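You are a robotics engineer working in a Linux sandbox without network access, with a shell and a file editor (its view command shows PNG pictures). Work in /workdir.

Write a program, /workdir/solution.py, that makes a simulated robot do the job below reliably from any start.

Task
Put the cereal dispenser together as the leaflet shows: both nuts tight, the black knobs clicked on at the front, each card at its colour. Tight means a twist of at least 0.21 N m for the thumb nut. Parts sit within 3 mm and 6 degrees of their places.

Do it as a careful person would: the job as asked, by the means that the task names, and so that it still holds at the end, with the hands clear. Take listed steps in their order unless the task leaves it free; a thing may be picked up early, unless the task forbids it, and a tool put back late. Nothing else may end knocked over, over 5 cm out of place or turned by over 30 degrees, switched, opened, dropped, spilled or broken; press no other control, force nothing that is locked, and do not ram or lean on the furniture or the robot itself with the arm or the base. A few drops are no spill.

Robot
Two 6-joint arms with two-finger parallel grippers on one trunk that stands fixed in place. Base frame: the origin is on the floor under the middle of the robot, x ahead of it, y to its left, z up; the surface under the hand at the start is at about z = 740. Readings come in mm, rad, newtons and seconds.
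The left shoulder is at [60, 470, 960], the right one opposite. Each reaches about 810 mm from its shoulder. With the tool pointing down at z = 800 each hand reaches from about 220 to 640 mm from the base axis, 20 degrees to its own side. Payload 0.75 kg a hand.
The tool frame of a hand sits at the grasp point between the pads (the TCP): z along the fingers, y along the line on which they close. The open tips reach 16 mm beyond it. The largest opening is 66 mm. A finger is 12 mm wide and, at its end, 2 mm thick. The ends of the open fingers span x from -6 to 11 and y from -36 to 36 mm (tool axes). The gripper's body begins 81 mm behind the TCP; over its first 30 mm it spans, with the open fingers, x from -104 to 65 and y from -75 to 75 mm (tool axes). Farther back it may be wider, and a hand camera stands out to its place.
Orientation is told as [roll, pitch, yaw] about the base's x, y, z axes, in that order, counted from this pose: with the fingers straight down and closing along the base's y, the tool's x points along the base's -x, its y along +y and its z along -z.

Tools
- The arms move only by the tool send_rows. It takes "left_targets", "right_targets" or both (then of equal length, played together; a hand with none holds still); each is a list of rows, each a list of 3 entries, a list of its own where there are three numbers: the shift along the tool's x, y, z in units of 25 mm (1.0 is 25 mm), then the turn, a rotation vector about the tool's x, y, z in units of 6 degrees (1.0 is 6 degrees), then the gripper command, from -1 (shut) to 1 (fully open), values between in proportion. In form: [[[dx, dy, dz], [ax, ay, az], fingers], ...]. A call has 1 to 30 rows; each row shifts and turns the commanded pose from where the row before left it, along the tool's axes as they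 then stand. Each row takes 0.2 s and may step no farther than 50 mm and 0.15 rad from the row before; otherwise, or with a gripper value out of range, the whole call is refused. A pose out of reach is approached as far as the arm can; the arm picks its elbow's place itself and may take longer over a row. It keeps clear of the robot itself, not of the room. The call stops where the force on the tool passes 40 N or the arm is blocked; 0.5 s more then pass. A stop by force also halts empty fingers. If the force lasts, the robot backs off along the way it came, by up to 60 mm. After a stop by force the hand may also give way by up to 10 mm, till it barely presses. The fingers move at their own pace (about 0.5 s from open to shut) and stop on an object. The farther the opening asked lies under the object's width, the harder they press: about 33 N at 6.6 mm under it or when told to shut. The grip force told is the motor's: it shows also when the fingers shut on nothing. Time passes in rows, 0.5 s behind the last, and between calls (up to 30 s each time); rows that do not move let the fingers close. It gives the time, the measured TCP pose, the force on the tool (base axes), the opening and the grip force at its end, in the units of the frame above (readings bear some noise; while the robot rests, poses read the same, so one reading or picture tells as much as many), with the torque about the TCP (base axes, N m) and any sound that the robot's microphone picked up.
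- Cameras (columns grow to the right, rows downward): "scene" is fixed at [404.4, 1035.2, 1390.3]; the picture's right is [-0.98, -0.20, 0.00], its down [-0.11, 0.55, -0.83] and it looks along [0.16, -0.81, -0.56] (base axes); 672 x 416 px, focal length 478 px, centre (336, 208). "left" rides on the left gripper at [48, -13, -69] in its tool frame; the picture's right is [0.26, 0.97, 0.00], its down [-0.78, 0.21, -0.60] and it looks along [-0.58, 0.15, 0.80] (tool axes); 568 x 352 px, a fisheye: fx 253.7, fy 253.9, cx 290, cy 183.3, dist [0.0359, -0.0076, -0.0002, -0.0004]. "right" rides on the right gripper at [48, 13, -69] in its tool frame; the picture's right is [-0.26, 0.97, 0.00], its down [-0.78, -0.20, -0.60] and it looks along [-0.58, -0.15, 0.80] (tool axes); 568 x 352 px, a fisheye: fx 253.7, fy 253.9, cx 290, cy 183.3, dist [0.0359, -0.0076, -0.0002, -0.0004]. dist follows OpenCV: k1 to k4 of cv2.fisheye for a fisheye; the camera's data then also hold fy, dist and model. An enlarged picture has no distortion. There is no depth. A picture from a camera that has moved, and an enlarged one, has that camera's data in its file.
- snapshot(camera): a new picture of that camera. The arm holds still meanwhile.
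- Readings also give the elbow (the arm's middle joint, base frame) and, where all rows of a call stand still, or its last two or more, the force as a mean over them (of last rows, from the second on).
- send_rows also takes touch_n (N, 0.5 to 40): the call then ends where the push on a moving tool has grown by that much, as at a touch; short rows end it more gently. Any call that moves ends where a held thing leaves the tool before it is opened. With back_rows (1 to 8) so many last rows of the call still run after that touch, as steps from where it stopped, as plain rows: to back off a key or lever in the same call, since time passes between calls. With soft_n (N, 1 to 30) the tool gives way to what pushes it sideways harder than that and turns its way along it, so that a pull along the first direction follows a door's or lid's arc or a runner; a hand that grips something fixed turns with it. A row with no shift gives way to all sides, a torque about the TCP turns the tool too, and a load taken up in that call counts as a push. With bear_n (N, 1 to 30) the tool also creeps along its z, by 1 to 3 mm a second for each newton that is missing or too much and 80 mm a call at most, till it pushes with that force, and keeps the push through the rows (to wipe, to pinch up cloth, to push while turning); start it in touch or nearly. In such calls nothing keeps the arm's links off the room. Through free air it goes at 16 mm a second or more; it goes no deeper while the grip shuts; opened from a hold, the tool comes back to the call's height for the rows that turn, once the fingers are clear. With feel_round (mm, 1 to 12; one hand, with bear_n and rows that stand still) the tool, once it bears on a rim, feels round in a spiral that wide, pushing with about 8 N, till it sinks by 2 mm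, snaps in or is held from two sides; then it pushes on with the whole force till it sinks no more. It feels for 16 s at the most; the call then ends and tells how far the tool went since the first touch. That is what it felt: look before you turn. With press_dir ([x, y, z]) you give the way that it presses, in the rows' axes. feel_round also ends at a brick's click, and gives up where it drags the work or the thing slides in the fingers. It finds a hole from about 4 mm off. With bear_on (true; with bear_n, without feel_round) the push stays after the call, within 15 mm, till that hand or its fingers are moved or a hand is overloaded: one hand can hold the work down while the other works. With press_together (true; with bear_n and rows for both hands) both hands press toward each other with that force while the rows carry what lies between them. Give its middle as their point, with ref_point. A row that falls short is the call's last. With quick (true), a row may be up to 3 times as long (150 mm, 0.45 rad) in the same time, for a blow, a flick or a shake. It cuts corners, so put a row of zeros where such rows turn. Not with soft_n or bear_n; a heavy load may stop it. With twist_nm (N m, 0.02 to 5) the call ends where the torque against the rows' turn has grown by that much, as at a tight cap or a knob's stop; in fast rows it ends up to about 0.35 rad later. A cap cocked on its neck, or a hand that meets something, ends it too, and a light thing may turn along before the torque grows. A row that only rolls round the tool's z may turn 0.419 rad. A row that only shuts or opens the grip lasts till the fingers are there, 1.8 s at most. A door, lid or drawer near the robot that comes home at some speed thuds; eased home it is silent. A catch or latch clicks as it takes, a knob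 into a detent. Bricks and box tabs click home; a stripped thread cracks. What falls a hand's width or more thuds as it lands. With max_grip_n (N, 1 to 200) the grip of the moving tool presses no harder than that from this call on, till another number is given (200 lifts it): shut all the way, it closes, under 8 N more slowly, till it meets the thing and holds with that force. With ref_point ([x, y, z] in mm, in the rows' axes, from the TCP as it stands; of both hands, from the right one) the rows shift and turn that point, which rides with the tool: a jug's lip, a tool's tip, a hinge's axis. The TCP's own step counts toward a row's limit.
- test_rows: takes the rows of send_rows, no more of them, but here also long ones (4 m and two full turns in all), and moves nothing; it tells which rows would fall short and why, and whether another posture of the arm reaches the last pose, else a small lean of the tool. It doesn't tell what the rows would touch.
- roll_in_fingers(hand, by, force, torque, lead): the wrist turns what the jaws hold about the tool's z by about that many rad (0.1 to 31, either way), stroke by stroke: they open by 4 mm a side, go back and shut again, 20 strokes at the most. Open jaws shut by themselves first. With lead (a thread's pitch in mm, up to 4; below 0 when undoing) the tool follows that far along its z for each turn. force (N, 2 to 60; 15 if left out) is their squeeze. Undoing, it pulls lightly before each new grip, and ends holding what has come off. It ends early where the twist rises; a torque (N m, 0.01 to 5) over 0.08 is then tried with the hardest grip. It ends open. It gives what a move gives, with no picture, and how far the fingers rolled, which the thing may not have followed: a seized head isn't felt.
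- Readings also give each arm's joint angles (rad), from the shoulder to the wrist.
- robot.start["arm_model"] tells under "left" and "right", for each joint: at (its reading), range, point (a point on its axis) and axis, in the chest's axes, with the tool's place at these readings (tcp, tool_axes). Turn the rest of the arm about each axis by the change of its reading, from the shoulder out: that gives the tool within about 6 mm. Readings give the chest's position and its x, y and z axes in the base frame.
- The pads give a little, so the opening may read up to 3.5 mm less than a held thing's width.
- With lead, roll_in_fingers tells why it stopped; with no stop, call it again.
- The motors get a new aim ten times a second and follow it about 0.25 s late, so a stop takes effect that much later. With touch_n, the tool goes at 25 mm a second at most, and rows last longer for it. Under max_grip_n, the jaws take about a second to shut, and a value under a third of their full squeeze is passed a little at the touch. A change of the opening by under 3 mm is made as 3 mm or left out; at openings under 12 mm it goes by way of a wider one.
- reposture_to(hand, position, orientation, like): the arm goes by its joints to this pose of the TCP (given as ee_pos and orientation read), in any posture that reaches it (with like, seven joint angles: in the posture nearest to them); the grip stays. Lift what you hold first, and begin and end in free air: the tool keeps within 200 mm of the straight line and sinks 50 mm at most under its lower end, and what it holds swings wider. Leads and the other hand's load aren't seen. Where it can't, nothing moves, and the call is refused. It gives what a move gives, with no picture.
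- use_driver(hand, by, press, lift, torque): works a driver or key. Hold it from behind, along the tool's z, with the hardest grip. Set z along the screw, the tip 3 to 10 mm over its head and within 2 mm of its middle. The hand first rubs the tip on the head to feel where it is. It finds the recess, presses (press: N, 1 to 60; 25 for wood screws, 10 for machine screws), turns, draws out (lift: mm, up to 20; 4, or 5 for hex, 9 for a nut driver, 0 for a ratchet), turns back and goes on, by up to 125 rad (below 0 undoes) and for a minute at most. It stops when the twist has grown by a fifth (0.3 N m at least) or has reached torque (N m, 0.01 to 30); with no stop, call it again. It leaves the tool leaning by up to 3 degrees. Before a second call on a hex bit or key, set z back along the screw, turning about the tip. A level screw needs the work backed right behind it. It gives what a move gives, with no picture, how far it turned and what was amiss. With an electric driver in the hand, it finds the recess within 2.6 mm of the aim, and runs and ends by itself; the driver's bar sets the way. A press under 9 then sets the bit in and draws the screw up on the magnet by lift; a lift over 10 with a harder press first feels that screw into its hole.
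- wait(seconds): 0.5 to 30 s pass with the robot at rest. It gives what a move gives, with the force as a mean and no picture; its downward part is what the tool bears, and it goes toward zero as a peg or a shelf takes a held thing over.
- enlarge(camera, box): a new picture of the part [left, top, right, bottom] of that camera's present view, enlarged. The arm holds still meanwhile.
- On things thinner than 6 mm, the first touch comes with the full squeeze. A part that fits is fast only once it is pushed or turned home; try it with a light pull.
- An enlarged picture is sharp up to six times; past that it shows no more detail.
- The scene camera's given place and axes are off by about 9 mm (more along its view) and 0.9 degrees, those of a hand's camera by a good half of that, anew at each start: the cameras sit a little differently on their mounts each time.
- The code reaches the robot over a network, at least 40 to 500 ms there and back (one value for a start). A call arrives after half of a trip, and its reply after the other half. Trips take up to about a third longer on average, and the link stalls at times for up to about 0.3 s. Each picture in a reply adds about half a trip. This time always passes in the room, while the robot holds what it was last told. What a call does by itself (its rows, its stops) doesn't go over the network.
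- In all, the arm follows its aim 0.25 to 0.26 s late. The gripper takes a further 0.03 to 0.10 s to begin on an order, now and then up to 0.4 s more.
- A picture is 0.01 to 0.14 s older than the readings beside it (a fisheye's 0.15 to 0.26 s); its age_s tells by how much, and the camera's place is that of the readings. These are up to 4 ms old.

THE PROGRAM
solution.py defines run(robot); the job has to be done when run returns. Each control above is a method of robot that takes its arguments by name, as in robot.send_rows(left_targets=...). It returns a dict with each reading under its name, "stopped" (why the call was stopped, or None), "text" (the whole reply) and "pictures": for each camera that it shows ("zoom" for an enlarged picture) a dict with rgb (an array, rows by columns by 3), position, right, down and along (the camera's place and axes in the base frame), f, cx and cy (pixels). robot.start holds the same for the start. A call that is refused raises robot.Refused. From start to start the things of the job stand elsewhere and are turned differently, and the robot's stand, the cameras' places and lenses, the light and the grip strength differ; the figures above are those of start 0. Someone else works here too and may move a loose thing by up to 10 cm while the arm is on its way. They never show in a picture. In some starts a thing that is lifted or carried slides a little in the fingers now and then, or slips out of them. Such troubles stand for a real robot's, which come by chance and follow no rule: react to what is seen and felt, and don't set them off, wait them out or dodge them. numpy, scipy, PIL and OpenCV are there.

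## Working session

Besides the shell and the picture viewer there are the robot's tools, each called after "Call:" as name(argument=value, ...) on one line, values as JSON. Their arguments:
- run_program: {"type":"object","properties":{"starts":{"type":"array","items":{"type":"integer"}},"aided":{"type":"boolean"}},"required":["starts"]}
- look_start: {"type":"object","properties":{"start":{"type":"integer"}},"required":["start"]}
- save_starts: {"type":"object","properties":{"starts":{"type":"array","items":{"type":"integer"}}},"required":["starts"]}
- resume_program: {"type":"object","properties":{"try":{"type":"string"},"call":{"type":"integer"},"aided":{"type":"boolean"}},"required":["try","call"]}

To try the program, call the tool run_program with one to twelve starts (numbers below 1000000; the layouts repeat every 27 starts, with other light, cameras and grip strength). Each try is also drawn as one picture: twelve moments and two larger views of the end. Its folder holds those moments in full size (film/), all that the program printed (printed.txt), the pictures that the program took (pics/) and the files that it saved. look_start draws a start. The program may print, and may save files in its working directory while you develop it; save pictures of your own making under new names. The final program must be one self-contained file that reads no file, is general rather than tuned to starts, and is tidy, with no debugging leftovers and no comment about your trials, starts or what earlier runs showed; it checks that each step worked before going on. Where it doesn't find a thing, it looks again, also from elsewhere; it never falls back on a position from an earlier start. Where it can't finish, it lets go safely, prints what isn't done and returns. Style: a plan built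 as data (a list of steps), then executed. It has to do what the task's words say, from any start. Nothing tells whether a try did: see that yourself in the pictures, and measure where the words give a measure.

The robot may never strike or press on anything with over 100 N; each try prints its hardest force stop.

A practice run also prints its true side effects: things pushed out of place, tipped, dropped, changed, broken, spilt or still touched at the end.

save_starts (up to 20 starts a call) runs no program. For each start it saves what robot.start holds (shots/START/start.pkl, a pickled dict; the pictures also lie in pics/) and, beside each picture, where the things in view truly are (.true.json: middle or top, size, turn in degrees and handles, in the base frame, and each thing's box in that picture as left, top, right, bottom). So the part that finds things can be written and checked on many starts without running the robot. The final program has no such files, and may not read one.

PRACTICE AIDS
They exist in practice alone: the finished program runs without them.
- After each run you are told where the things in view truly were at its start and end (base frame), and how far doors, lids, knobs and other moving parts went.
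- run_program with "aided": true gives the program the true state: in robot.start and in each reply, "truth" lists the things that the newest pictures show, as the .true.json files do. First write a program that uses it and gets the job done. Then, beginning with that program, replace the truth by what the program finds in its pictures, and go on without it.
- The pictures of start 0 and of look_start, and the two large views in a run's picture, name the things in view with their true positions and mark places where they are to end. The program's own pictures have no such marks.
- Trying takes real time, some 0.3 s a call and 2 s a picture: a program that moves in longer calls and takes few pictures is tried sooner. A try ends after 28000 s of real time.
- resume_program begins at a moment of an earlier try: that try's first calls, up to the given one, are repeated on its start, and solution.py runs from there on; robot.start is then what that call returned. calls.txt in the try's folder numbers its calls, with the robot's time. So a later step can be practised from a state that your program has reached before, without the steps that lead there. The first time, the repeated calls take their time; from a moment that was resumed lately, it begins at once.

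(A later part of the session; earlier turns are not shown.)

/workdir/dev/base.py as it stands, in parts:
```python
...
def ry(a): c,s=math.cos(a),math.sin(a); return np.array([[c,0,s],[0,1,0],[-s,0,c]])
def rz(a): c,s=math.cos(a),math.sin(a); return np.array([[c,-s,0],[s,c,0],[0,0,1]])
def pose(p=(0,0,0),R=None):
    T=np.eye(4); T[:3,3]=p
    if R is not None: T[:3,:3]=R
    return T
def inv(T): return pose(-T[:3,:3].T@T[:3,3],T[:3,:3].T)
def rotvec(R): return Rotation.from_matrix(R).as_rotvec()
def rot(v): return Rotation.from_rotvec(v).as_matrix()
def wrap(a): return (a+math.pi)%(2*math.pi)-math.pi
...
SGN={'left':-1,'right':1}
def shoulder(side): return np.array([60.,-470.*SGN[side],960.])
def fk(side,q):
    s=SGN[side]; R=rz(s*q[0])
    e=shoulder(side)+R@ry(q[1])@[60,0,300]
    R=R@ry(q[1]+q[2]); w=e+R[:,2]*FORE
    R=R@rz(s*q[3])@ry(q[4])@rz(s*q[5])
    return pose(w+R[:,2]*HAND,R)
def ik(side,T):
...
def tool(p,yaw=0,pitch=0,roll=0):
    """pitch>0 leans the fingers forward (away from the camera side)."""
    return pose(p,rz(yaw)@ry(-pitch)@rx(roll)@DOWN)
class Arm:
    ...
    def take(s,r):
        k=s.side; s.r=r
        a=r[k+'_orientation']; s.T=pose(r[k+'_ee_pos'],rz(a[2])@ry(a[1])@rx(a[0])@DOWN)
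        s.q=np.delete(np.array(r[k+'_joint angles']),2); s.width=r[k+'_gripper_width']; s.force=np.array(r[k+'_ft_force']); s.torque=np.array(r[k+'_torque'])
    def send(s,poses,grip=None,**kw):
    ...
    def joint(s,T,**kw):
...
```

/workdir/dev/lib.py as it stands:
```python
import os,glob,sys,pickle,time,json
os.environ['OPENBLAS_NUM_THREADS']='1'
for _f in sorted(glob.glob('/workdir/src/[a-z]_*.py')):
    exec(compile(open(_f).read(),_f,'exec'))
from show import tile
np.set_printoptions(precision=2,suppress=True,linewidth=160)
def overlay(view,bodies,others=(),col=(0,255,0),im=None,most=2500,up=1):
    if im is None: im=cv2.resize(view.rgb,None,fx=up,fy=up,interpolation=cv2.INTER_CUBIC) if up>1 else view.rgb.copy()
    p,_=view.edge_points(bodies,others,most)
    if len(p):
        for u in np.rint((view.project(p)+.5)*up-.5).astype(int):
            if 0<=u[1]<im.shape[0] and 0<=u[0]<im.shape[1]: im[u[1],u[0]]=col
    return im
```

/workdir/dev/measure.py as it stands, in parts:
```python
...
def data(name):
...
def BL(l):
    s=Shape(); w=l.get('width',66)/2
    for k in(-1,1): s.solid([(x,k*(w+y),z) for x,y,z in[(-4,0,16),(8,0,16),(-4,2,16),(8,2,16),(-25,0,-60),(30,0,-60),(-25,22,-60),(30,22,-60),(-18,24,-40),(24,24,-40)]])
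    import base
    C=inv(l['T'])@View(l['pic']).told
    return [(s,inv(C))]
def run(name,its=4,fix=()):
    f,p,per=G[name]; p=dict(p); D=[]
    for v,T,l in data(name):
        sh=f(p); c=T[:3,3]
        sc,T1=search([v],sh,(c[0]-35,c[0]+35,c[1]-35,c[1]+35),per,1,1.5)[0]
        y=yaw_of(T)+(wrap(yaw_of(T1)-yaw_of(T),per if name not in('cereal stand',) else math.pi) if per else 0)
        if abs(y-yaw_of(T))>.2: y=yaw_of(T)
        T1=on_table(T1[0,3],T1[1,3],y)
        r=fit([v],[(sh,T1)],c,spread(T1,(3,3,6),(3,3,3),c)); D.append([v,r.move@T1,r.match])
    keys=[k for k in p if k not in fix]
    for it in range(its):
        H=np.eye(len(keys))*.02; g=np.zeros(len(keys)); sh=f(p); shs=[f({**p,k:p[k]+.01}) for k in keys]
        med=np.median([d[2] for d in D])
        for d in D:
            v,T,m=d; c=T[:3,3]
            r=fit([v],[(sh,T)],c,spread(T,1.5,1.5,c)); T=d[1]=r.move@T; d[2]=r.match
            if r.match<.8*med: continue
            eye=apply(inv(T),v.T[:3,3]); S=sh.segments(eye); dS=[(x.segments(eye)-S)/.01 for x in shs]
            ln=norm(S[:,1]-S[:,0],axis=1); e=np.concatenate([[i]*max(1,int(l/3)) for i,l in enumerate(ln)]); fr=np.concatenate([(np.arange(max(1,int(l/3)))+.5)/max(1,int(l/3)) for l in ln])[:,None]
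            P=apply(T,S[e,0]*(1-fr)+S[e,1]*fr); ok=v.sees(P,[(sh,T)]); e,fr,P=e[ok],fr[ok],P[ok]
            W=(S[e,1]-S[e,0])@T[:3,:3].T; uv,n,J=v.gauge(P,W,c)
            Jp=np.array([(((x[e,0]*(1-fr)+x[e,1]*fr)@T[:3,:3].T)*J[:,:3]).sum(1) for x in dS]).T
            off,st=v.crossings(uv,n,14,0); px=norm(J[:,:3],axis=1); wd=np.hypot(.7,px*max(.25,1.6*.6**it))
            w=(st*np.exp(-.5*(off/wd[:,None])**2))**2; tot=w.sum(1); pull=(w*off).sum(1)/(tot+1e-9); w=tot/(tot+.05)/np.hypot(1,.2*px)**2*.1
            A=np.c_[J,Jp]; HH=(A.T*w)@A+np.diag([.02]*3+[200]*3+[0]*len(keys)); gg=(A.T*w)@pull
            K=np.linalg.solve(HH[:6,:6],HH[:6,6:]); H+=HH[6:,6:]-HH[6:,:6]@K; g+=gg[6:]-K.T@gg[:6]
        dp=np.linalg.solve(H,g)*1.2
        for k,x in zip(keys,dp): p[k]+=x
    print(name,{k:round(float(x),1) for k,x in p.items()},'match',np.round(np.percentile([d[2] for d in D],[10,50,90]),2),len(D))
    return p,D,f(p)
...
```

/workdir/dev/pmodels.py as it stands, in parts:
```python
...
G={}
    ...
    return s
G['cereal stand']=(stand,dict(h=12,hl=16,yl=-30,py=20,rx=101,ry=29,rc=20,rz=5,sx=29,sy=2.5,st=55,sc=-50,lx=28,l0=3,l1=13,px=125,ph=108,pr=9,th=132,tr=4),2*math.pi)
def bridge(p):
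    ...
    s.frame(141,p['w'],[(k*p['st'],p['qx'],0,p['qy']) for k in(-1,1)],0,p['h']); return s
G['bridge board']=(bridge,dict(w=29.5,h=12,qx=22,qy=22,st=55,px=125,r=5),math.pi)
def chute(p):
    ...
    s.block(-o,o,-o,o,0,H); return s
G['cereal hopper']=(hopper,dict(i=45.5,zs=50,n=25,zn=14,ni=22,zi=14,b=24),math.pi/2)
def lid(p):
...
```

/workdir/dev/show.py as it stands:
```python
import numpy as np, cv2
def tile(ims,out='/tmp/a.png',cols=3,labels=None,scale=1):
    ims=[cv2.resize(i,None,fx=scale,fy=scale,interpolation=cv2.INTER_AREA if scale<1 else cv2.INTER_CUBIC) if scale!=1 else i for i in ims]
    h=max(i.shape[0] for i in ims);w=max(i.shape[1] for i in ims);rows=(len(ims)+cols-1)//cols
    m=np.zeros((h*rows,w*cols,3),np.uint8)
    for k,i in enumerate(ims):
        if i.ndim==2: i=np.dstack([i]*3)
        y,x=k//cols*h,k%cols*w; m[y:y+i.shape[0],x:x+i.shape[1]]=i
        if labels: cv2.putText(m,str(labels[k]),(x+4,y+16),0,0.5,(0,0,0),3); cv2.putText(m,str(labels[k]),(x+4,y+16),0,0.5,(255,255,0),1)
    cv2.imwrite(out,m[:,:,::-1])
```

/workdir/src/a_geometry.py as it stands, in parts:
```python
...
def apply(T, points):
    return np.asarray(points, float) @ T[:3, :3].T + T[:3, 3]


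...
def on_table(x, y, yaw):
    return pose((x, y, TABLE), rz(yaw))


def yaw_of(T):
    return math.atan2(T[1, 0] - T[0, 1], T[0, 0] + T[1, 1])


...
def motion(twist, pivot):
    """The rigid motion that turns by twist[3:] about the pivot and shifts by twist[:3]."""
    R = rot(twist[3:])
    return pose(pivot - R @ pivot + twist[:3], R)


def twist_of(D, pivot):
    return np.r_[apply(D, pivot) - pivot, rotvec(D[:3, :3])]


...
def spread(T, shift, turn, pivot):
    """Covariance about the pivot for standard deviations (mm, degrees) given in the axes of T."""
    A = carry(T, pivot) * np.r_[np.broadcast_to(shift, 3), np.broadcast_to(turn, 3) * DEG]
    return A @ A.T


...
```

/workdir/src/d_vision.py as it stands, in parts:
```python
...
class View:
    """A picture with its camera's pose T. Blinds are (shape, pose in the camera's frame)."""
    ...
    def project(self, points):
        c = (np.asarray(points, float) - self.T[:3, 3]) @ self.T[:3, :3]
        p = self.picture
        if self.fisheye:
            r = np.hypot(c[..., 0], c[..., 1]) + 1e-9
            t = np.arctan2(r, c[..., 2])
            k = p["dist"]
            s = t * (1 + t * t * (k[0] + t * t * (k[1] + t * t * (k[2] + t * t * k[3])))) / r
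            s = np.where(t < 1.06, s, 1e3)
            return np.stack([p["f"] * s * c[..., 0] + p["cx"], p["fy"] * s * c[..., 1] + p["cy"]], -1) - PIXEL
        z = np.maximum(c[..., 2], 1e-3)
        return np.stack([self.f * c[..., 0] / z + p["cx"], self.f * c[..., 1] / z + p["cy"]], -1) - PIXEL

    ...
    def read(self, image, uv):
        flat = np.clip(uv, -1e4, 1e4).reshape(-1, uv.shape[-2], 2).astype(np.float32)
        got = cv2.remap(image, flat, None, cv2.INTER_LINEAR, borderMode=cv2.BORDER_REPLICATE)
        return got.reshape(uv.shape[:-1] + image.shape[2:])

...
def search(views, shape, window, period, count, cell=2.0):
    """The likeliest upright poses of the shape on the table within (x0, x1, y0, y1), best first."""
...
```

View /tmp/a.png

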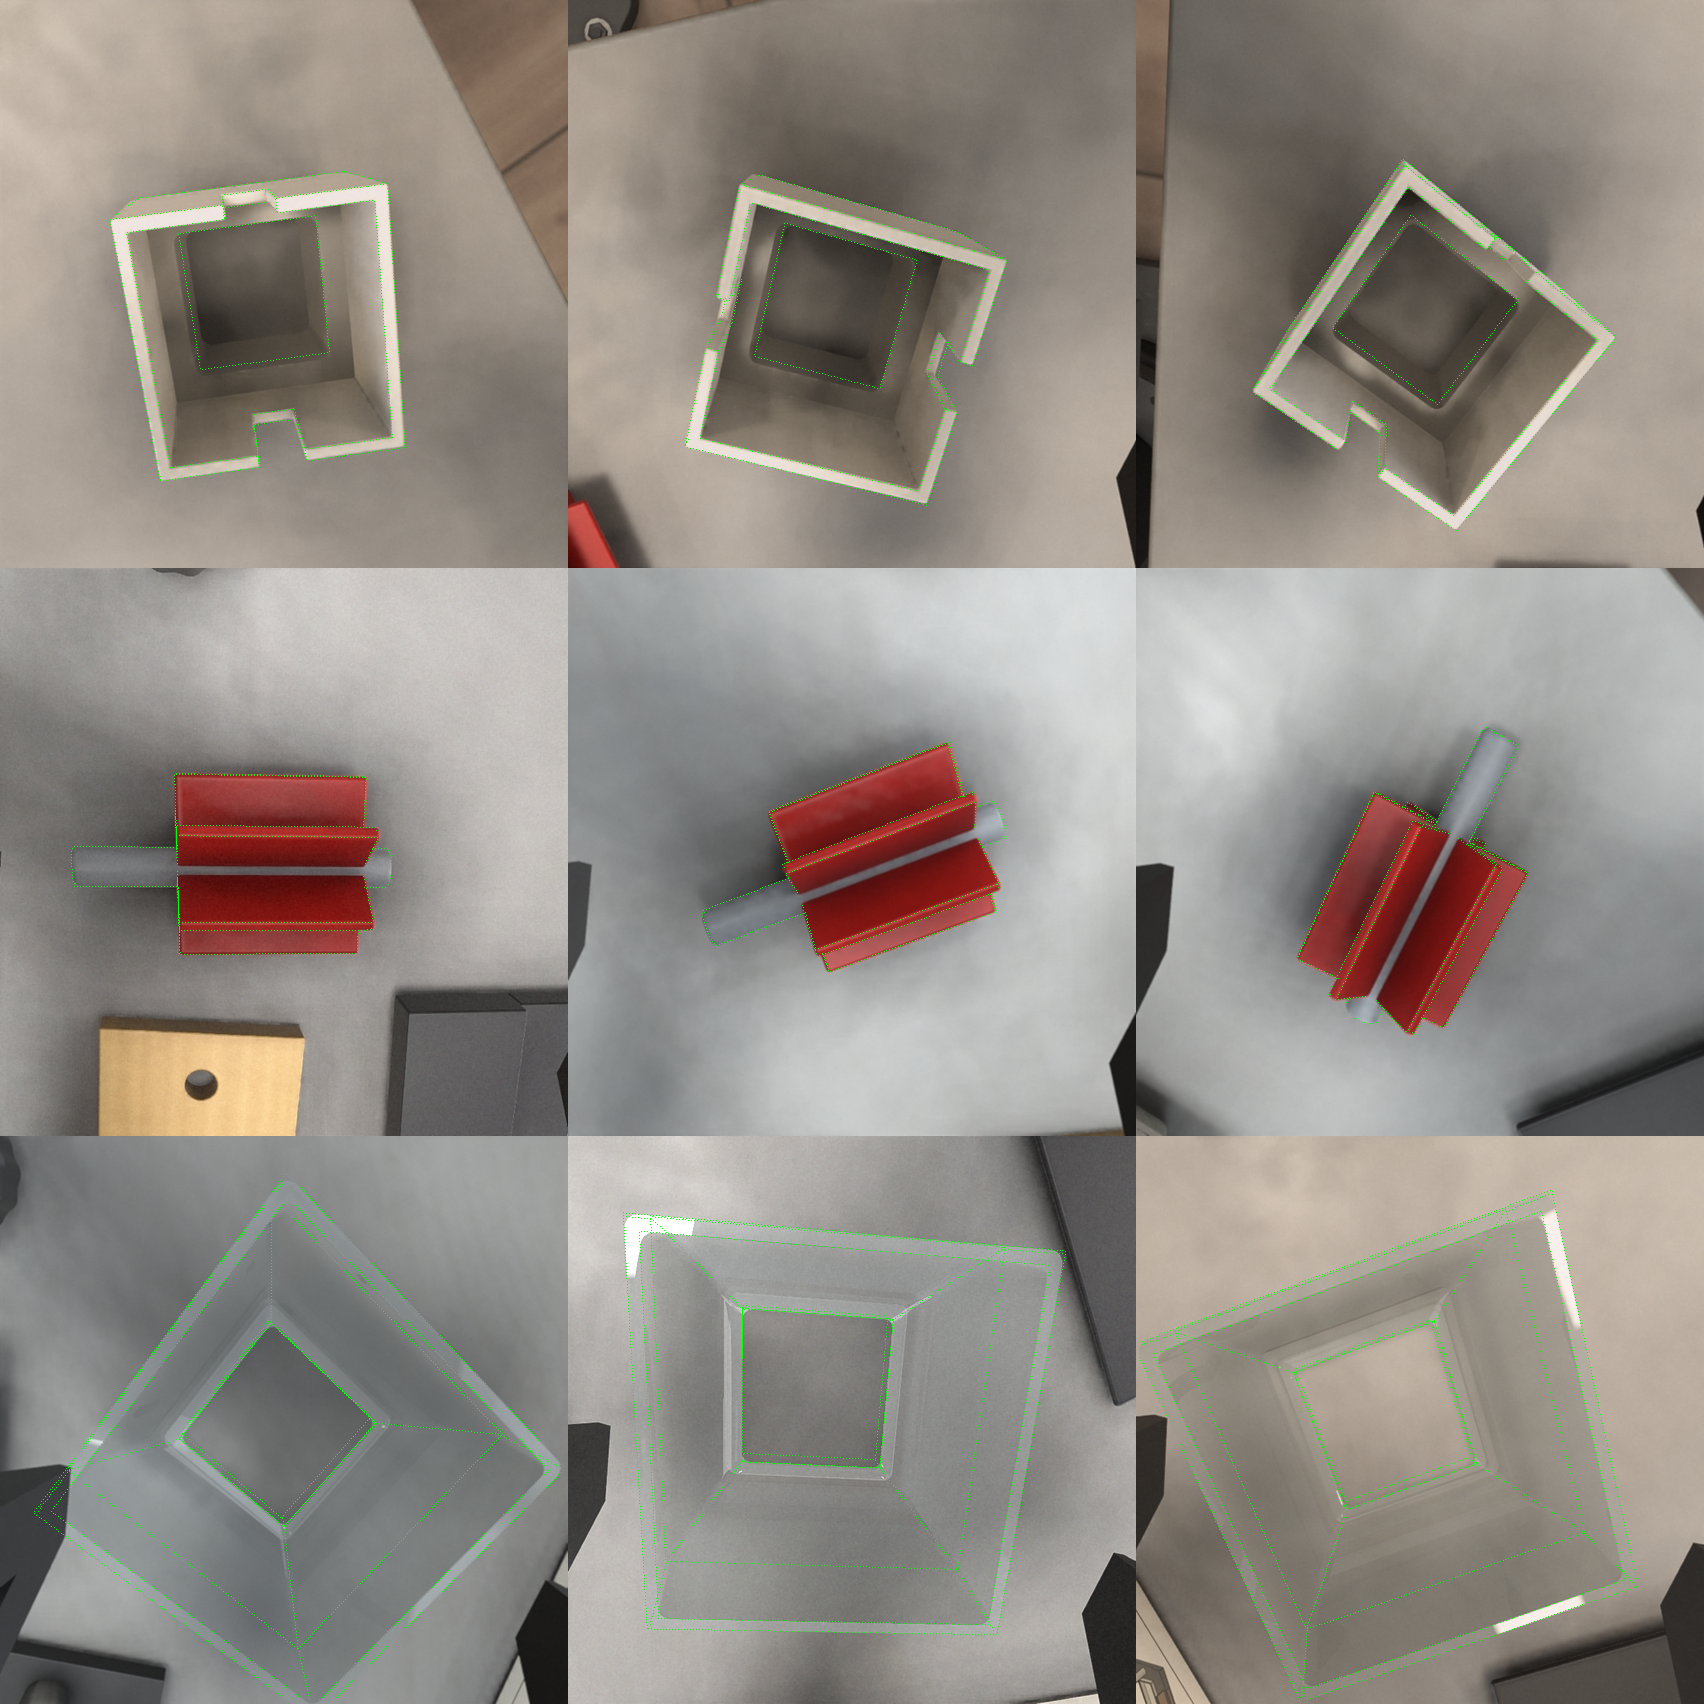

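```bash
cd /workdir/dev; time python3 measure.py 2 'cereal stand' 'bridge board' 'crumb pan' 'hopper lid' 'thumb nut' 'wheel knob' rack; python3 - <<'EOF'
import cv2
i=cv2.imread('/tmp/a.png'); 
t=[i[r*568:(r+1)*568,c*568:(c+1)*568] for r in range(5) for c in range(3)]
from show import tile
tile([t[k][:,:,::-1] for k in (0,1,2,4,6,7,8,10,12)],'/tmp/a.png',3)
EOF
python3 - <<'EOF'
from measure import *
D=data('cereal hopper')
ims=[]
for v,T,l in D:
    if abs(l['T'][2,2])<.93:
        g=cv2.GaussianBlur(v.rgb.astype(np.float32),(0,0),1); h=g-cv2.GaussianBlur(g,(0,0),25)
        ims.append(np.clip(128+h*7,0,255).astype(np.uint8)[::-1,::-1])
tile(ims[:6],'/tmp/b.png',3)
EOF
```

```text
cereal stand {'h': 12.4, 'hl': 18.2, 'yl': -30.1, 'py': 20.0, 'rx': 101.2, 'ry': 28.8, 'rc': 20.1, 'rz': 6.3, 'sx': 28.6, 'sy': 0.0, 'st': 58.2, 'sc': -51.8, 'lx': 28.2, 'l0': -0.4, 'l1': 15.1, 'px': 125.4, 'ph': 106.1, 'pr': 8.8, 'th': 131.5, 'tr': 3.3} match [0.45 0.7  0.76] 67
bridge board {'w': 29.4, 'h': 11.5, 'qx': 23.2, 'qy': 23.0, 'st': 58.0, 'px': 125.1, 'r': 4.5} match [0.75 0.85 0.9 ] 49
crumb pan {'t': 0.0, 'd': -0.4, 'e': 2.2, 'zf': 4.0} match [0.35 0.52 0.73] 51
hopper lid {'z0': 7.6, 'z1': 11.1, 'b': 44.1, 'k0': 18.6, 'k1': 32.0, 'r': 11.8, 'rt': 11.8} match [0.82 0.84 0.88] 8
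thumb nut {'z0': 8.7, 'h': 8.7, 'r': 13.9, 'ri': 4.1} match [0.6  0.68 0.77] 2
wheel knob {'z1': 20.5, 'r': 16.2, 'rt': 14.9} match [0.57 0.59 0.6 ] 4
rack {'x': 40.1, 'y': 42.6, 'h': 15.8, 't': 1.8, 'd': 25.0, 'H': 47.0} match [0.52 0.57 0.63] 32
real	2m1.673s
user	1m59.654s
sys	0m1.357s
```

View /tmp/a.png

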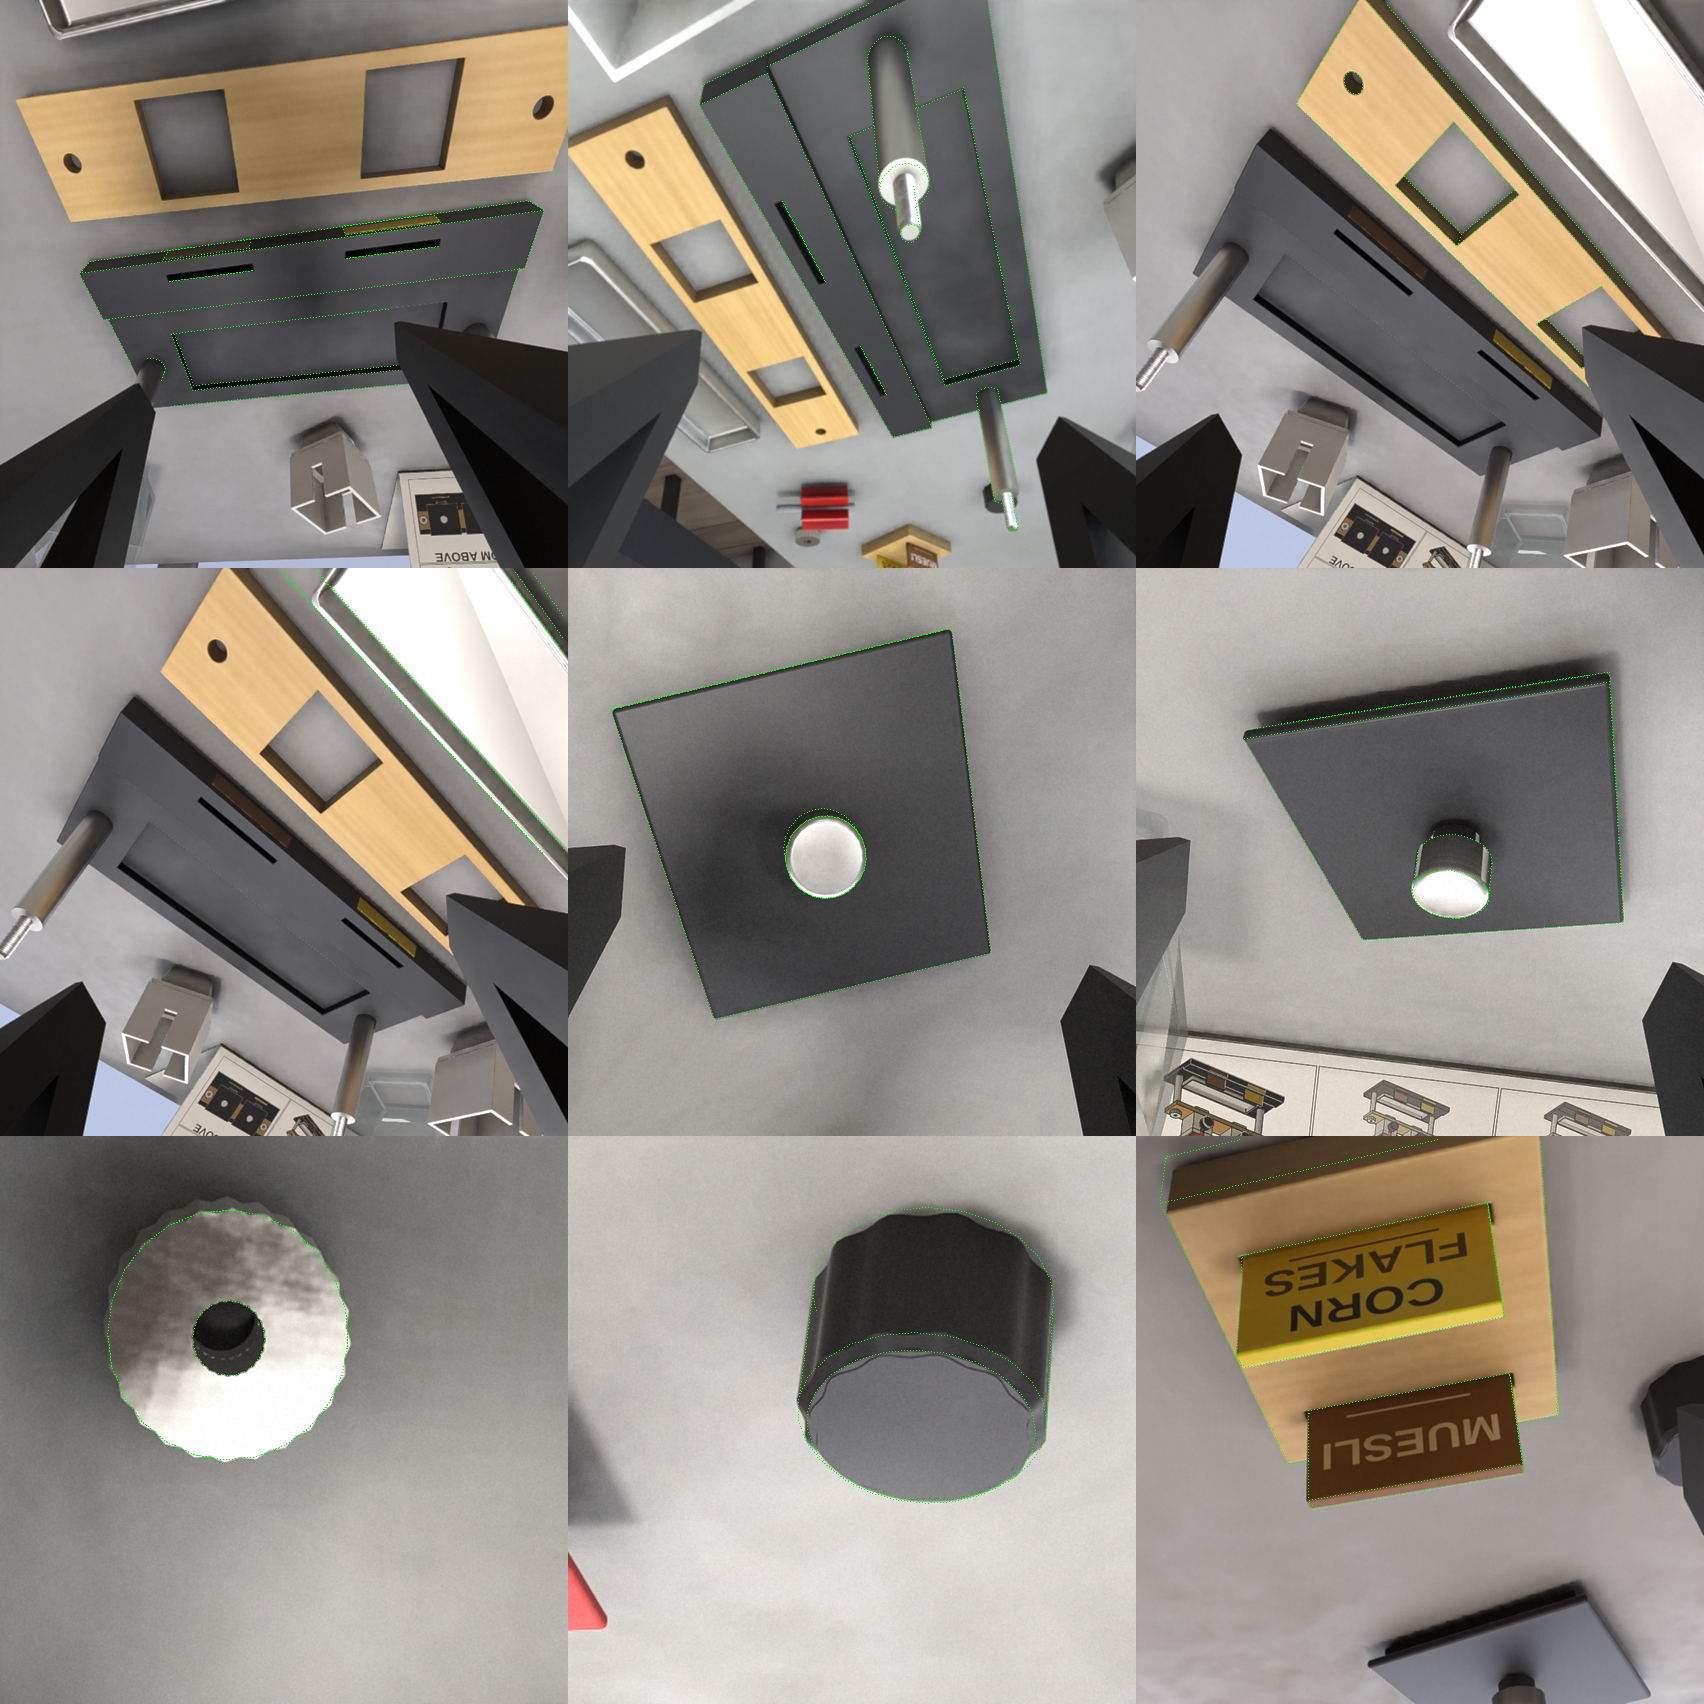

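View /tmp/b.png

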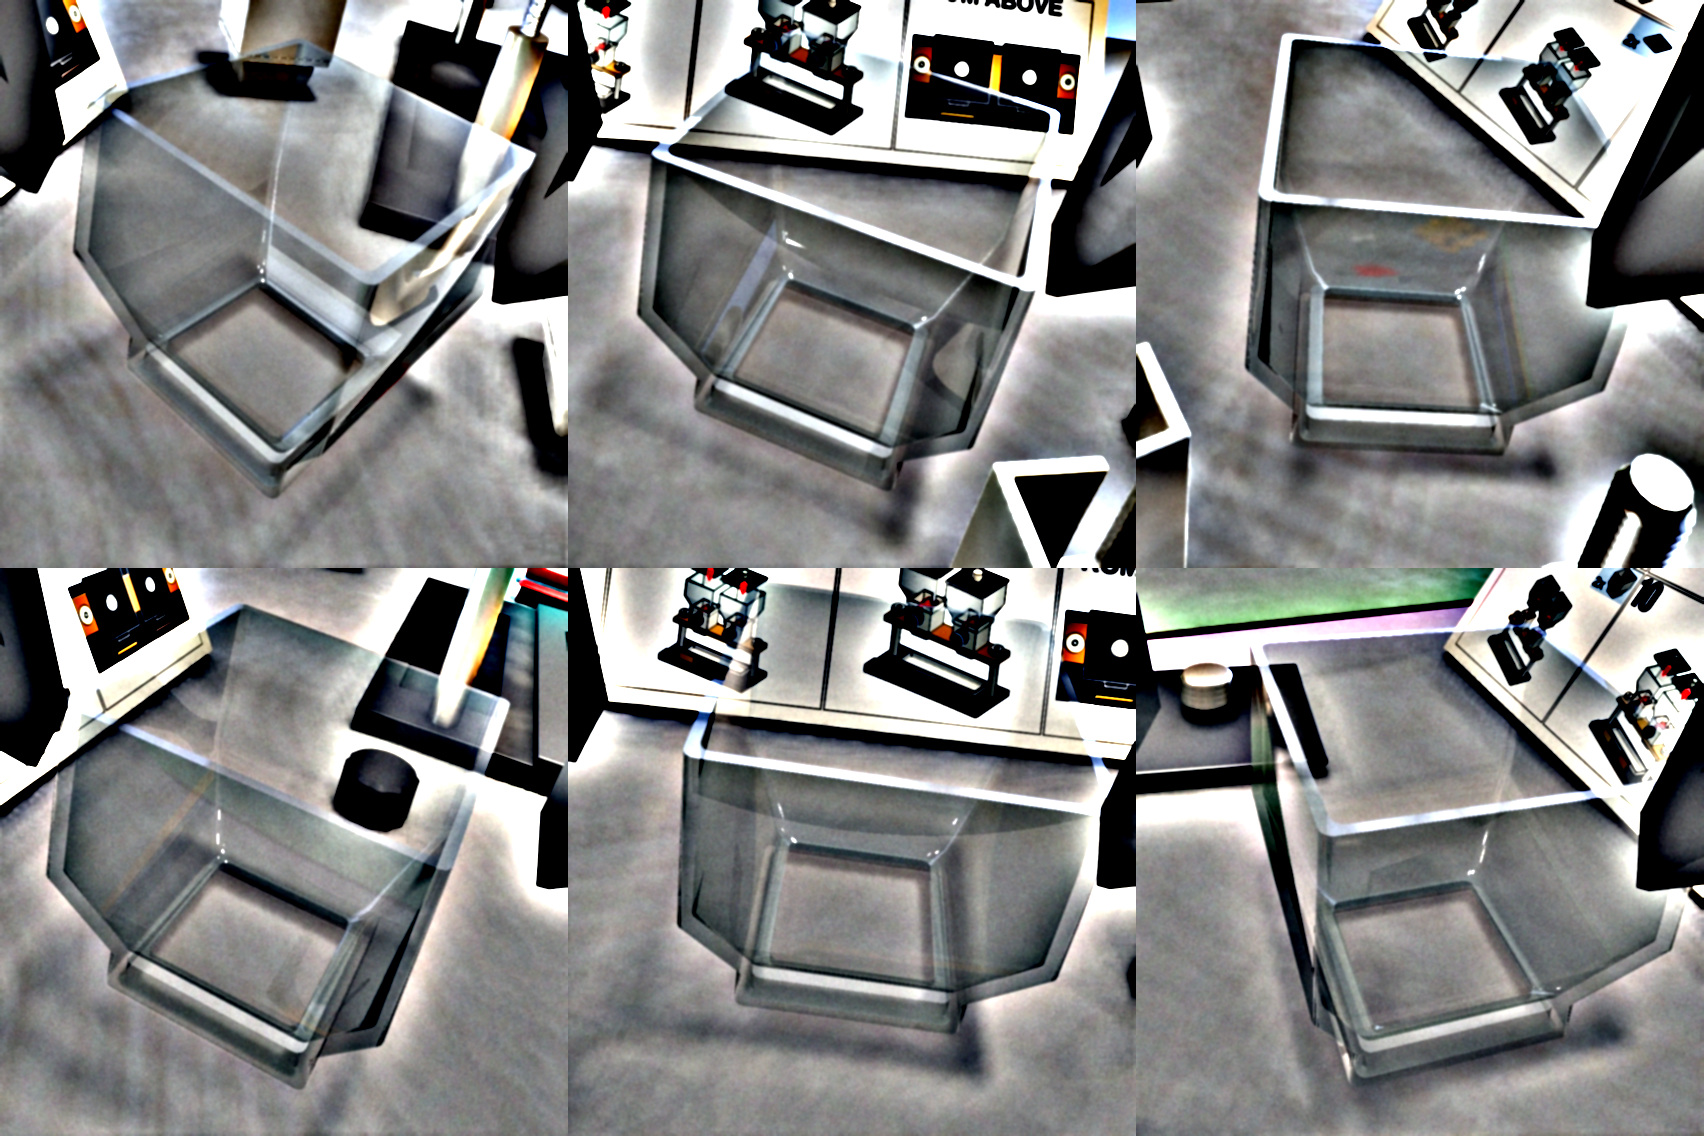

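```bash
cd /workdir/dev; python3 - <<'EOF'
import re
s=open('pmodels.py').read()
s=s.replace("dict(h=12,hl=16,yl=-30,py=20,rx=101,ry=29,rc=20,rz=5,sx=29,sy=2.5,st=55,sc=-50,lx=28,l0=3,l1=13,px=125,ph=108,pr=9,th=132,tr=4)","dict(h=12,hl=18,yl=-30,py=20,rx=101,ry=29,rc=20,rz=6,sx=28.6,sy=2.5,st=58,sc=-50,lx=28,l0=3,l1=15,px=125,ph=108,pr=9,th=132.5,tr=4)")
s=s.replace("dict(w=29.5,h=12,qx=22,qy=22,st=55,px=125,r=5)","dict(w=29.5,h=12,qx=23,qy=23,st=58,px=125,r=4.6)")
s=s.replace("dict(i=45.5,zs=50,n=25,zn=14,ni=22,zi=14,b=24)","dict(i=45,zs=50,n=25,zn=12,ni=22,zi=0,b=25)")
open('pmodels.py','w').write(s)
s=open('measure.py').read()
s=s.replace("max(.25,1.6*.6**it)","max(.2,.7*.6**it)")
open('measure.py','w').write(s)
EOF
cat > calib.py <<'EOF'
from measure import *
import base
st=G['cereal stand'][0](G['cereal stand'][1]); br=G['bridge board'][0](G['bridge board'][1])
out={}
for run in('007_start12','007_start25'):
    L,TR=pickle.load(open(f'/workdir/runs/{run}/log.pkl','rb'))
    P={t['name']:on_table(*t['centre'][:2],t['yaw']*DEG) for t in TR}
    S,B=P['cereal stand'],P['bridge board']; c=S[:3,3]; D=[]
    for i,l in enumerate(L):
        if l['tag']=='stand' and 'dist' not in l['pic']:
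            v=View(l['pic'],blinds=BL(l)); v0=View(L[i-1]['pic'],blinds=BL(l))
            sc,T1=search([v],br,(B[0,3]-45,B[0,3]+45,B[1,3]-45,B[1,3]+45),math.pi,1,2)[0]
            T1=on_table(T1[0,3],T1[1,3],yaw_of(B)+wrap(yaw_of(T1)-yaw_of(B),math.pi))
            v.T=v0.T=B@inv(T1)@v.T
            for sg in(1,.3):
                r=fit([v],[(st,S),(br,B)],c,spread(S,5*sg,3*sg,c)); v.T=v0.T=inv(r.move)@v.T
            D.append([l,v,v0,r.match])
    for it in range(3):
        good=[d for d in D if d[3]>.6]
        B=fit([d[1] for d in good[::2]],[(br,B)],B[:3,3],spread(B,(1,1,.001),(.001,.001,.5),B[:3,3]),[(st,S)],most=200,starts=4).move@B
        for d in D:
            r=fit([d[1]],[(st,S),(br,B)],c,spread(S,1,.5,c)); d[1].T=d[2].T=inv(r.move)@d[1].T; d[3]=r.match
    print(run,np.round([d[3] for d in D],2))
    # pixel-centre convention and zoom/fisheye agreement
    tw=np.array([twist_of(inv(d[2].T)@fit([d[2]],[(st,S),(br,B)],c,spread(S,1,.5,c)).move@d[2].T,apply(inv(d[2].T),c)) for d in D if d[3]>.6])
    print('fisheye-zoom',tw.mean(0),tw.std(0))
    out[run]=[dict(side=d[0]['side'],q=d[0]['q'],T=d[0]['T'],cmd=d[0]['cmd'],told=d[1].told,cam=d[1].T) for d in D if d[3]>.6]
    for side in('left','right'):
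        O=[o for o in out[run] if o['side']==side]
        E=np.array([np.r_[(o['cam']@inv(o['told'])@o['T']-o['T'])[:3,3],rotvec((inv(o['T'])@o['cam']@inv(o['told'])@o['T'])[:3,:3])/DEG] for o in O])
        print(side,len(O),'mean',E.mean(0),'sd',E.std(0)); 
        M=np.array([inv(o['T'])@o['told'] for o in O]); print(M.mean(0)[:3].round(4).tolist(),M.std(0).max())
pickle.dump(out,open('calib.pkl','wb'))
EOF
time python3 calib.py
```

```text
007_start12 [0.6  0.59 0.64 0.58 0.69 0.63 0.61 0.66 0.58 0.68 0.63 0.63 0.56 0.65 0.63 0.69 0.59 0.66 0.61 0.72 0.6  0.64 0.34 0.66 0.63 0.6  0.64 0.64 0.62 0.67 0.55
 0.64 0.67 0.33 0.67 0.66 0.69 0.66 0.64 0.6  0.66 0.64 0.67 0.62]
fisheye-zoom [-0.21 -0.27  0.19  0.   -0.   -0.  ] [0.12 0.14 0.23 0.   0.   0.  ]
left 17 mean [-4.33  2.    6.2   0.36 -0.19 -5.91] sd [2.63 4.04 1.48 0.17 0.31 0.18]
[[0.257, -0.7753, -0.577, 47.818], [0.9664, 0.2064, 0.153, -12.8801], [0.0005, -0.5969, 0.8023, -69.5998]] 0.18016479484221723
right 18 mean [ 3.06 -4.19 -8.42  2.55  0.86  1.49] sd [2.62 2.43 2.12 1.46 2.12 0.81]
[[-0.2557, -0.7763, -0.5762, 47.5083], [0.9668, -0.2053, -0.1524, 13.4923], [-0.0, -0.596, 0.8029, -69.6253]] 0.15142667150184608
007_start25 [0.58 0.65 0.63 0.6  0.71 0.59 0.57 0.69 0.56 0.69 0.65 0.62 0.6  0.65 0.69 0.75 0.54 0.61 0.76 0.57 0.61 0.59 0.67 0.59 0.6  0.62 0.62 0.62 0.69 0.6  0.64
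 0.62 0.69 0.62 0.63 0.66 0.6  0.64 0.63 0.7  0.62 0.63 0.62 0.65]
fisheye-zoom [-0.2  -0.22  0.12  0.   -0.   -0.  ] [0.1  0.16 0.17 0.   0.   0.  ]
left 14 mean [ 3.52  3.85 -0.06  0.69  0.4  -2.7 ] sd [2.2  1.8  0.98 1.28 1.01 0.17]
[[0.2569, -0.7754, -0.5769, 47.7649], [0.9664, 0.2059, 0.1536, -12.871], [-0.0003, -0.597, 0.8023, -69.6247]] 0.19410612194650725
right 20 mean [ 3.22 -9.3  -3.3  -2.23  1.23  0.99] sd [3.58 3.56 1.06 1.2  1.78 0.48]
[[-0.2554, -0.776, -0.5767, 47.4925], [0.9668, -0.2047, -0.1528, 13.4504], [0.0005, -0.5966, 0.8025, -69.601]] 0.1978050624036447
real	0m31.780s
user	0m30.508s
sys	0m1.041s
```

```bash
cd /workdir/dev; cat > calib2.py <<'EOF'
from lib import *
import base
from scipy.optimize import least_squares
out=pickle.load(open('calib.pkl','rb'))
def grav(side,q):
    def U(q):
        T=base.fk(side,q); w=T[:3,3]-T[:3,2]*base.HAND; e=base.shoulder(side)+base.rz(base.SGN[side]*q[0])@base.ry(q[1])@[60,0,300]
        return 9.81e-3*(1.0*(e[2]*.8)+.9*(e[2]+w[2])/2+1.0*(w[2]+T[2,2]*90))
    return np.array([(U(q+1e-4*e)-U(q))/1e-4 for e in np.eye(6)])
for run,OO in out.items():
  for side in('left','right'):
    O=[o for o in OO if o['side']==side]
    for o in O:
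        o['g']=grav(side,o['q']); 
        q=base.ik(side,o['T']); o['qq']=q if q is not None else o['q']; o['lag']=base.ik(side,o['cmd'])-o['qq']
    def res(x,use):
        x=x*use; r=[]
        for o in O:
            q=o['qq']+x[:6]*DEG+x[18:24]*o['g']*DEG+x[24:30]*np.tanh(o['lag']/.004)*DEG
            T=motion(np.r_[x[12:15],x[15:18]*DEG],base.shoulder(side))@base.fk(side,q)@inv(o['T'])@o['told']@pose(x[6:9],rot(x[9:12]*DEG))
            W=o['cam']@inv(T); t=twist_of(W,o['T'][:3,3]); r+=list(t[:3]/.5)+list(t[3:]/DEG/.1)
        return np.r_[r,x/np.array([3]*6+[4]*3+[.5]*3+[2]*3+[.3]*3+[1]*6+[.5]*6)]
    for name,idx in(('off+mount+base',range(18)),('+grav',range(24)),('+lash',range(30))):
        use=np.zeros(30); use[list(idx)]=1
        s=least_squares(res,np.zeros(30),args=(use,)); r=s.fun[:-30].reshape(-1,6)
        print(run,side,name,'rms mm',r[:,:3].std(0)*.5,'deg',r[:,3:].std(0)*.1)
    x=s.x; print('   off',x[:6],'mount',x[6:12],'base',x[12:18],'\n   grav',x[18:24],'lash',x[24:])
    print('   lag rms',np.array([o['lag'] for o in O]).std(0)/DEG, 'mean',np.array([o['lag'] for o in O]).mean(0)/DEG)
EOF
python3 calib2.py
```

```text
007_start12 left off+mount+base rms mm [0.5  0.53 0.62] deg [0.13 0.13 0.04]
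007_start12 left +grav rms mm [0.5  0.49 0.58] deg [0.13 0.12 0.04]
007_start12 left +lash rms mm [0.52 0.52 0.58] deg [0.13 0.12 0.04]
   off [-0.09  0.37  0.17  0.46 -0.47  5.6 ] mount [-3.49  1.81 -9.57  0.04 -0.14 -0.24] base [ 1.09 -0.58  1.16 -0.21 -0.28  0.  ] 
   grav [ 0.    0.   -0.05 -0.37  0.18 -0.  ] lash [ 0.01  0.01  0.02 -0.03  0.04  0.01]
   lag rms [0.18 0.95 0.54 0.31 0.34 0.4 ] mean [ 0.09 -0.05 -0.25 -0.34  0.03  0.17]
007_start12 right off+mount+base rms mm [0.73 0.31 0.52] deg [0.08 0.15 0.06]
007_start12 right +grav rms mm [0.73 0.33 0.48] deg [0.08 0.16 0.05]
007_start12 right +lash rms mm [0.69 0.3  0.42] deg [0.08 0.16 0.06]
   off [ 0.83  0.75  0.99 -2.92  1.17  3.16] mount [ 0.83 -5.25  1.3  -0.15  0.21  0.25] base [ 6.09  0.81  3.36 -0.69 -0.42  0.01] 
   grav [ 0.    0.03  0.18  0.4  -0.04 -0.  ] lash [-0.03  0.02  0.05  0.02  0.04 -0.03]
   lag rms [0.15 1.02 0.67 0.17 0.35 0.29] mean [-0.14 -0.71 -0.09  0.5  -0.01 -0.15]
007_start25 left off+mount+base rms mm [0.51 0.64 0.74] deg [0.15 0.13 0.05]
007_start25 left +grav rms mm [0.52 0.6  0.71] deg [0.16 0.13 0.05]
007_start25 left +lash rms mm [0.52 0.61 0.7 ] deg [0.15 0.13 0.05]
   off [-0.2   0.07 -0.32  0.46  1.74  2.25] mount [-1.02  0.26  1.12 -0.35  0.34  0.18] base [ 7.2  -0.02  2.07 -0.28  0.33  0.  ] 
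   grav [ 0.    0.   -0.12 -0.42  0.08 -0.  ] lash [0.01 0.   0.04 0.   0.05 0.02]
   lag rms [0.12 0.79 0.47 0.23 0.27 0.26] mean [ 0.01  0.01  0.06 -0.04 -0.11  0.05]
007_start25 right off+mount+base rms mm [0.49 0.4  0.33] deg [0.11 0.13 0.05]
007_start25 right +grav rms mm [0.51 0.4  0.33] deg [0.1  0.11 0.06]
007_start25 right +lash rms mm [0.52 0.37 0.3 ] deg [0.1  0.11 0.06]
   off [-0.89  0.17 -0.61  1.84  1.45 -0.57] mount [-5.64 -5.58  3.65  0.26  0.48  0.43] base [ 2.98 -1.54  5.45  0.35  0.72 -0.01] 
   grav [ 0.    0.   -0.11 -0.25 -0.5  -0.  ] lash [-0.01 -0.    0.03 -0.02 -0.    0.02]
   lag rms [0.15 1.08 0.5  0.17 0.24 0.24] mean [-0.02 -0.15 -0.31  0.05  0.08  0.04]
```

```bash
cd /workdir; sed -i 's|return np.stack(\[self.f \* c\[..., 0\] / z + p\["cx"\], self.f \* c\[..., 1\] / z + p\["cy"\]\], -1) - PIXEL|return np.stack([self.f * c[..., 0] / z + p["cx"], self.f * c[..., 1] / z + p["cy"]], -1)|' src/d_vision.py
cat > solution.py <<'EOF'
import sys; sys.path.insert(0,'/workdir/dev')
from base import *
def run(robot):
    A={k:Arm(robot,k) for k in('left','right')}
    log=[]
    def shot(a,Xs=(),tag='',boxes=(),fish=True):
        a.take(robot.wait(seconds=0.5))
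        p=robot.snapshot(camera=a.side)['pictures'][a.side]
        e=dict(tag=tag,side=a.side,q=a.q,T=a.T,cmd=a.cmd,width=a.width,other=A['right' if a.side=='left' else 'left'].T)
        log.append(dict(e,pic=p)); boxes=list(boxes)
        for X,half in Xs:
            u=project(p,X)[0]; h=half*253/np.linalg.norm(X-p['position'])
            box=[max(0,u[0]-h),max(0,u[1]-h),min(568,u[0]+h),min(352,u[1]+h)]
            if box[2]-box[0]>20 and box[3]-box[1]>20: boxes.append([int(b) for b in box])
        for b in boxes: log.append(dict(e,pic=robot.enlarge(camera=a.side,box=b)['pictures']['zoom']))
    T=robot.start['truth']
    L,R=A['left'],A['right']
    for a in(L,R):
        a.joint(tool([300,-470*SGN[a.side],1050],0,-0.3))
        for g in(1,.4,-.3,-1):
            a.send([a.cmd]*2,grip=g); shot(a,[],'fingers',[[170,90,410,330]])
        a.send([a.cmd]*2,grip=1)
    rng=np.random.default_rng(0)
    for t in T:
        if t['name'] in('thumb nut','crumb pan','cereal hopper','cereal chute','hopper lid','cereal stand'):
            X=np.array(t['centre']); a=L if X[1]>0 else R; n=0
            if t['name']=='cereal stand': X=X+rz(math.radians(t['yaw']))@[-58,-50,-50]
            for k in range(300):
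                v=X-shoulder(a.side); az=math.atan2(v[1],v[0])
                Tt=tool([0,0,0],az+rng.uniform(-1.2,1.2),rng.uniform(.75,.95) if t['name']!='cereal stand' else rng.uniform(-.3,.3))
                Tt[:3,3]=X-Tt[:3,:3]@(np.array([48,13*SGN[a.side],-69])+np.array([-.3,-.08*SGN[a.side],.95])*rng.uniform(200,420))
                q=ik(a.side,Tt)
                if q is None or Tt[2,3]<885 or abs(q[4])<.3 or q[2]<.5 or Tt[0,3]<215: continue
                a.joint(Tt); shot(a,[(X,{'crumb pan':70,'cereal stand':50}.get(t['name'],max(t['size'])*.55+14))],t['name']); n+=1
                if n==2: break
            a.joint(tool([300,-470*SGN[a.side],1050],0,0))
    pickle.dump((log,T),open('log.pkl','wb'))
EOF
```

```text
(no output)
```

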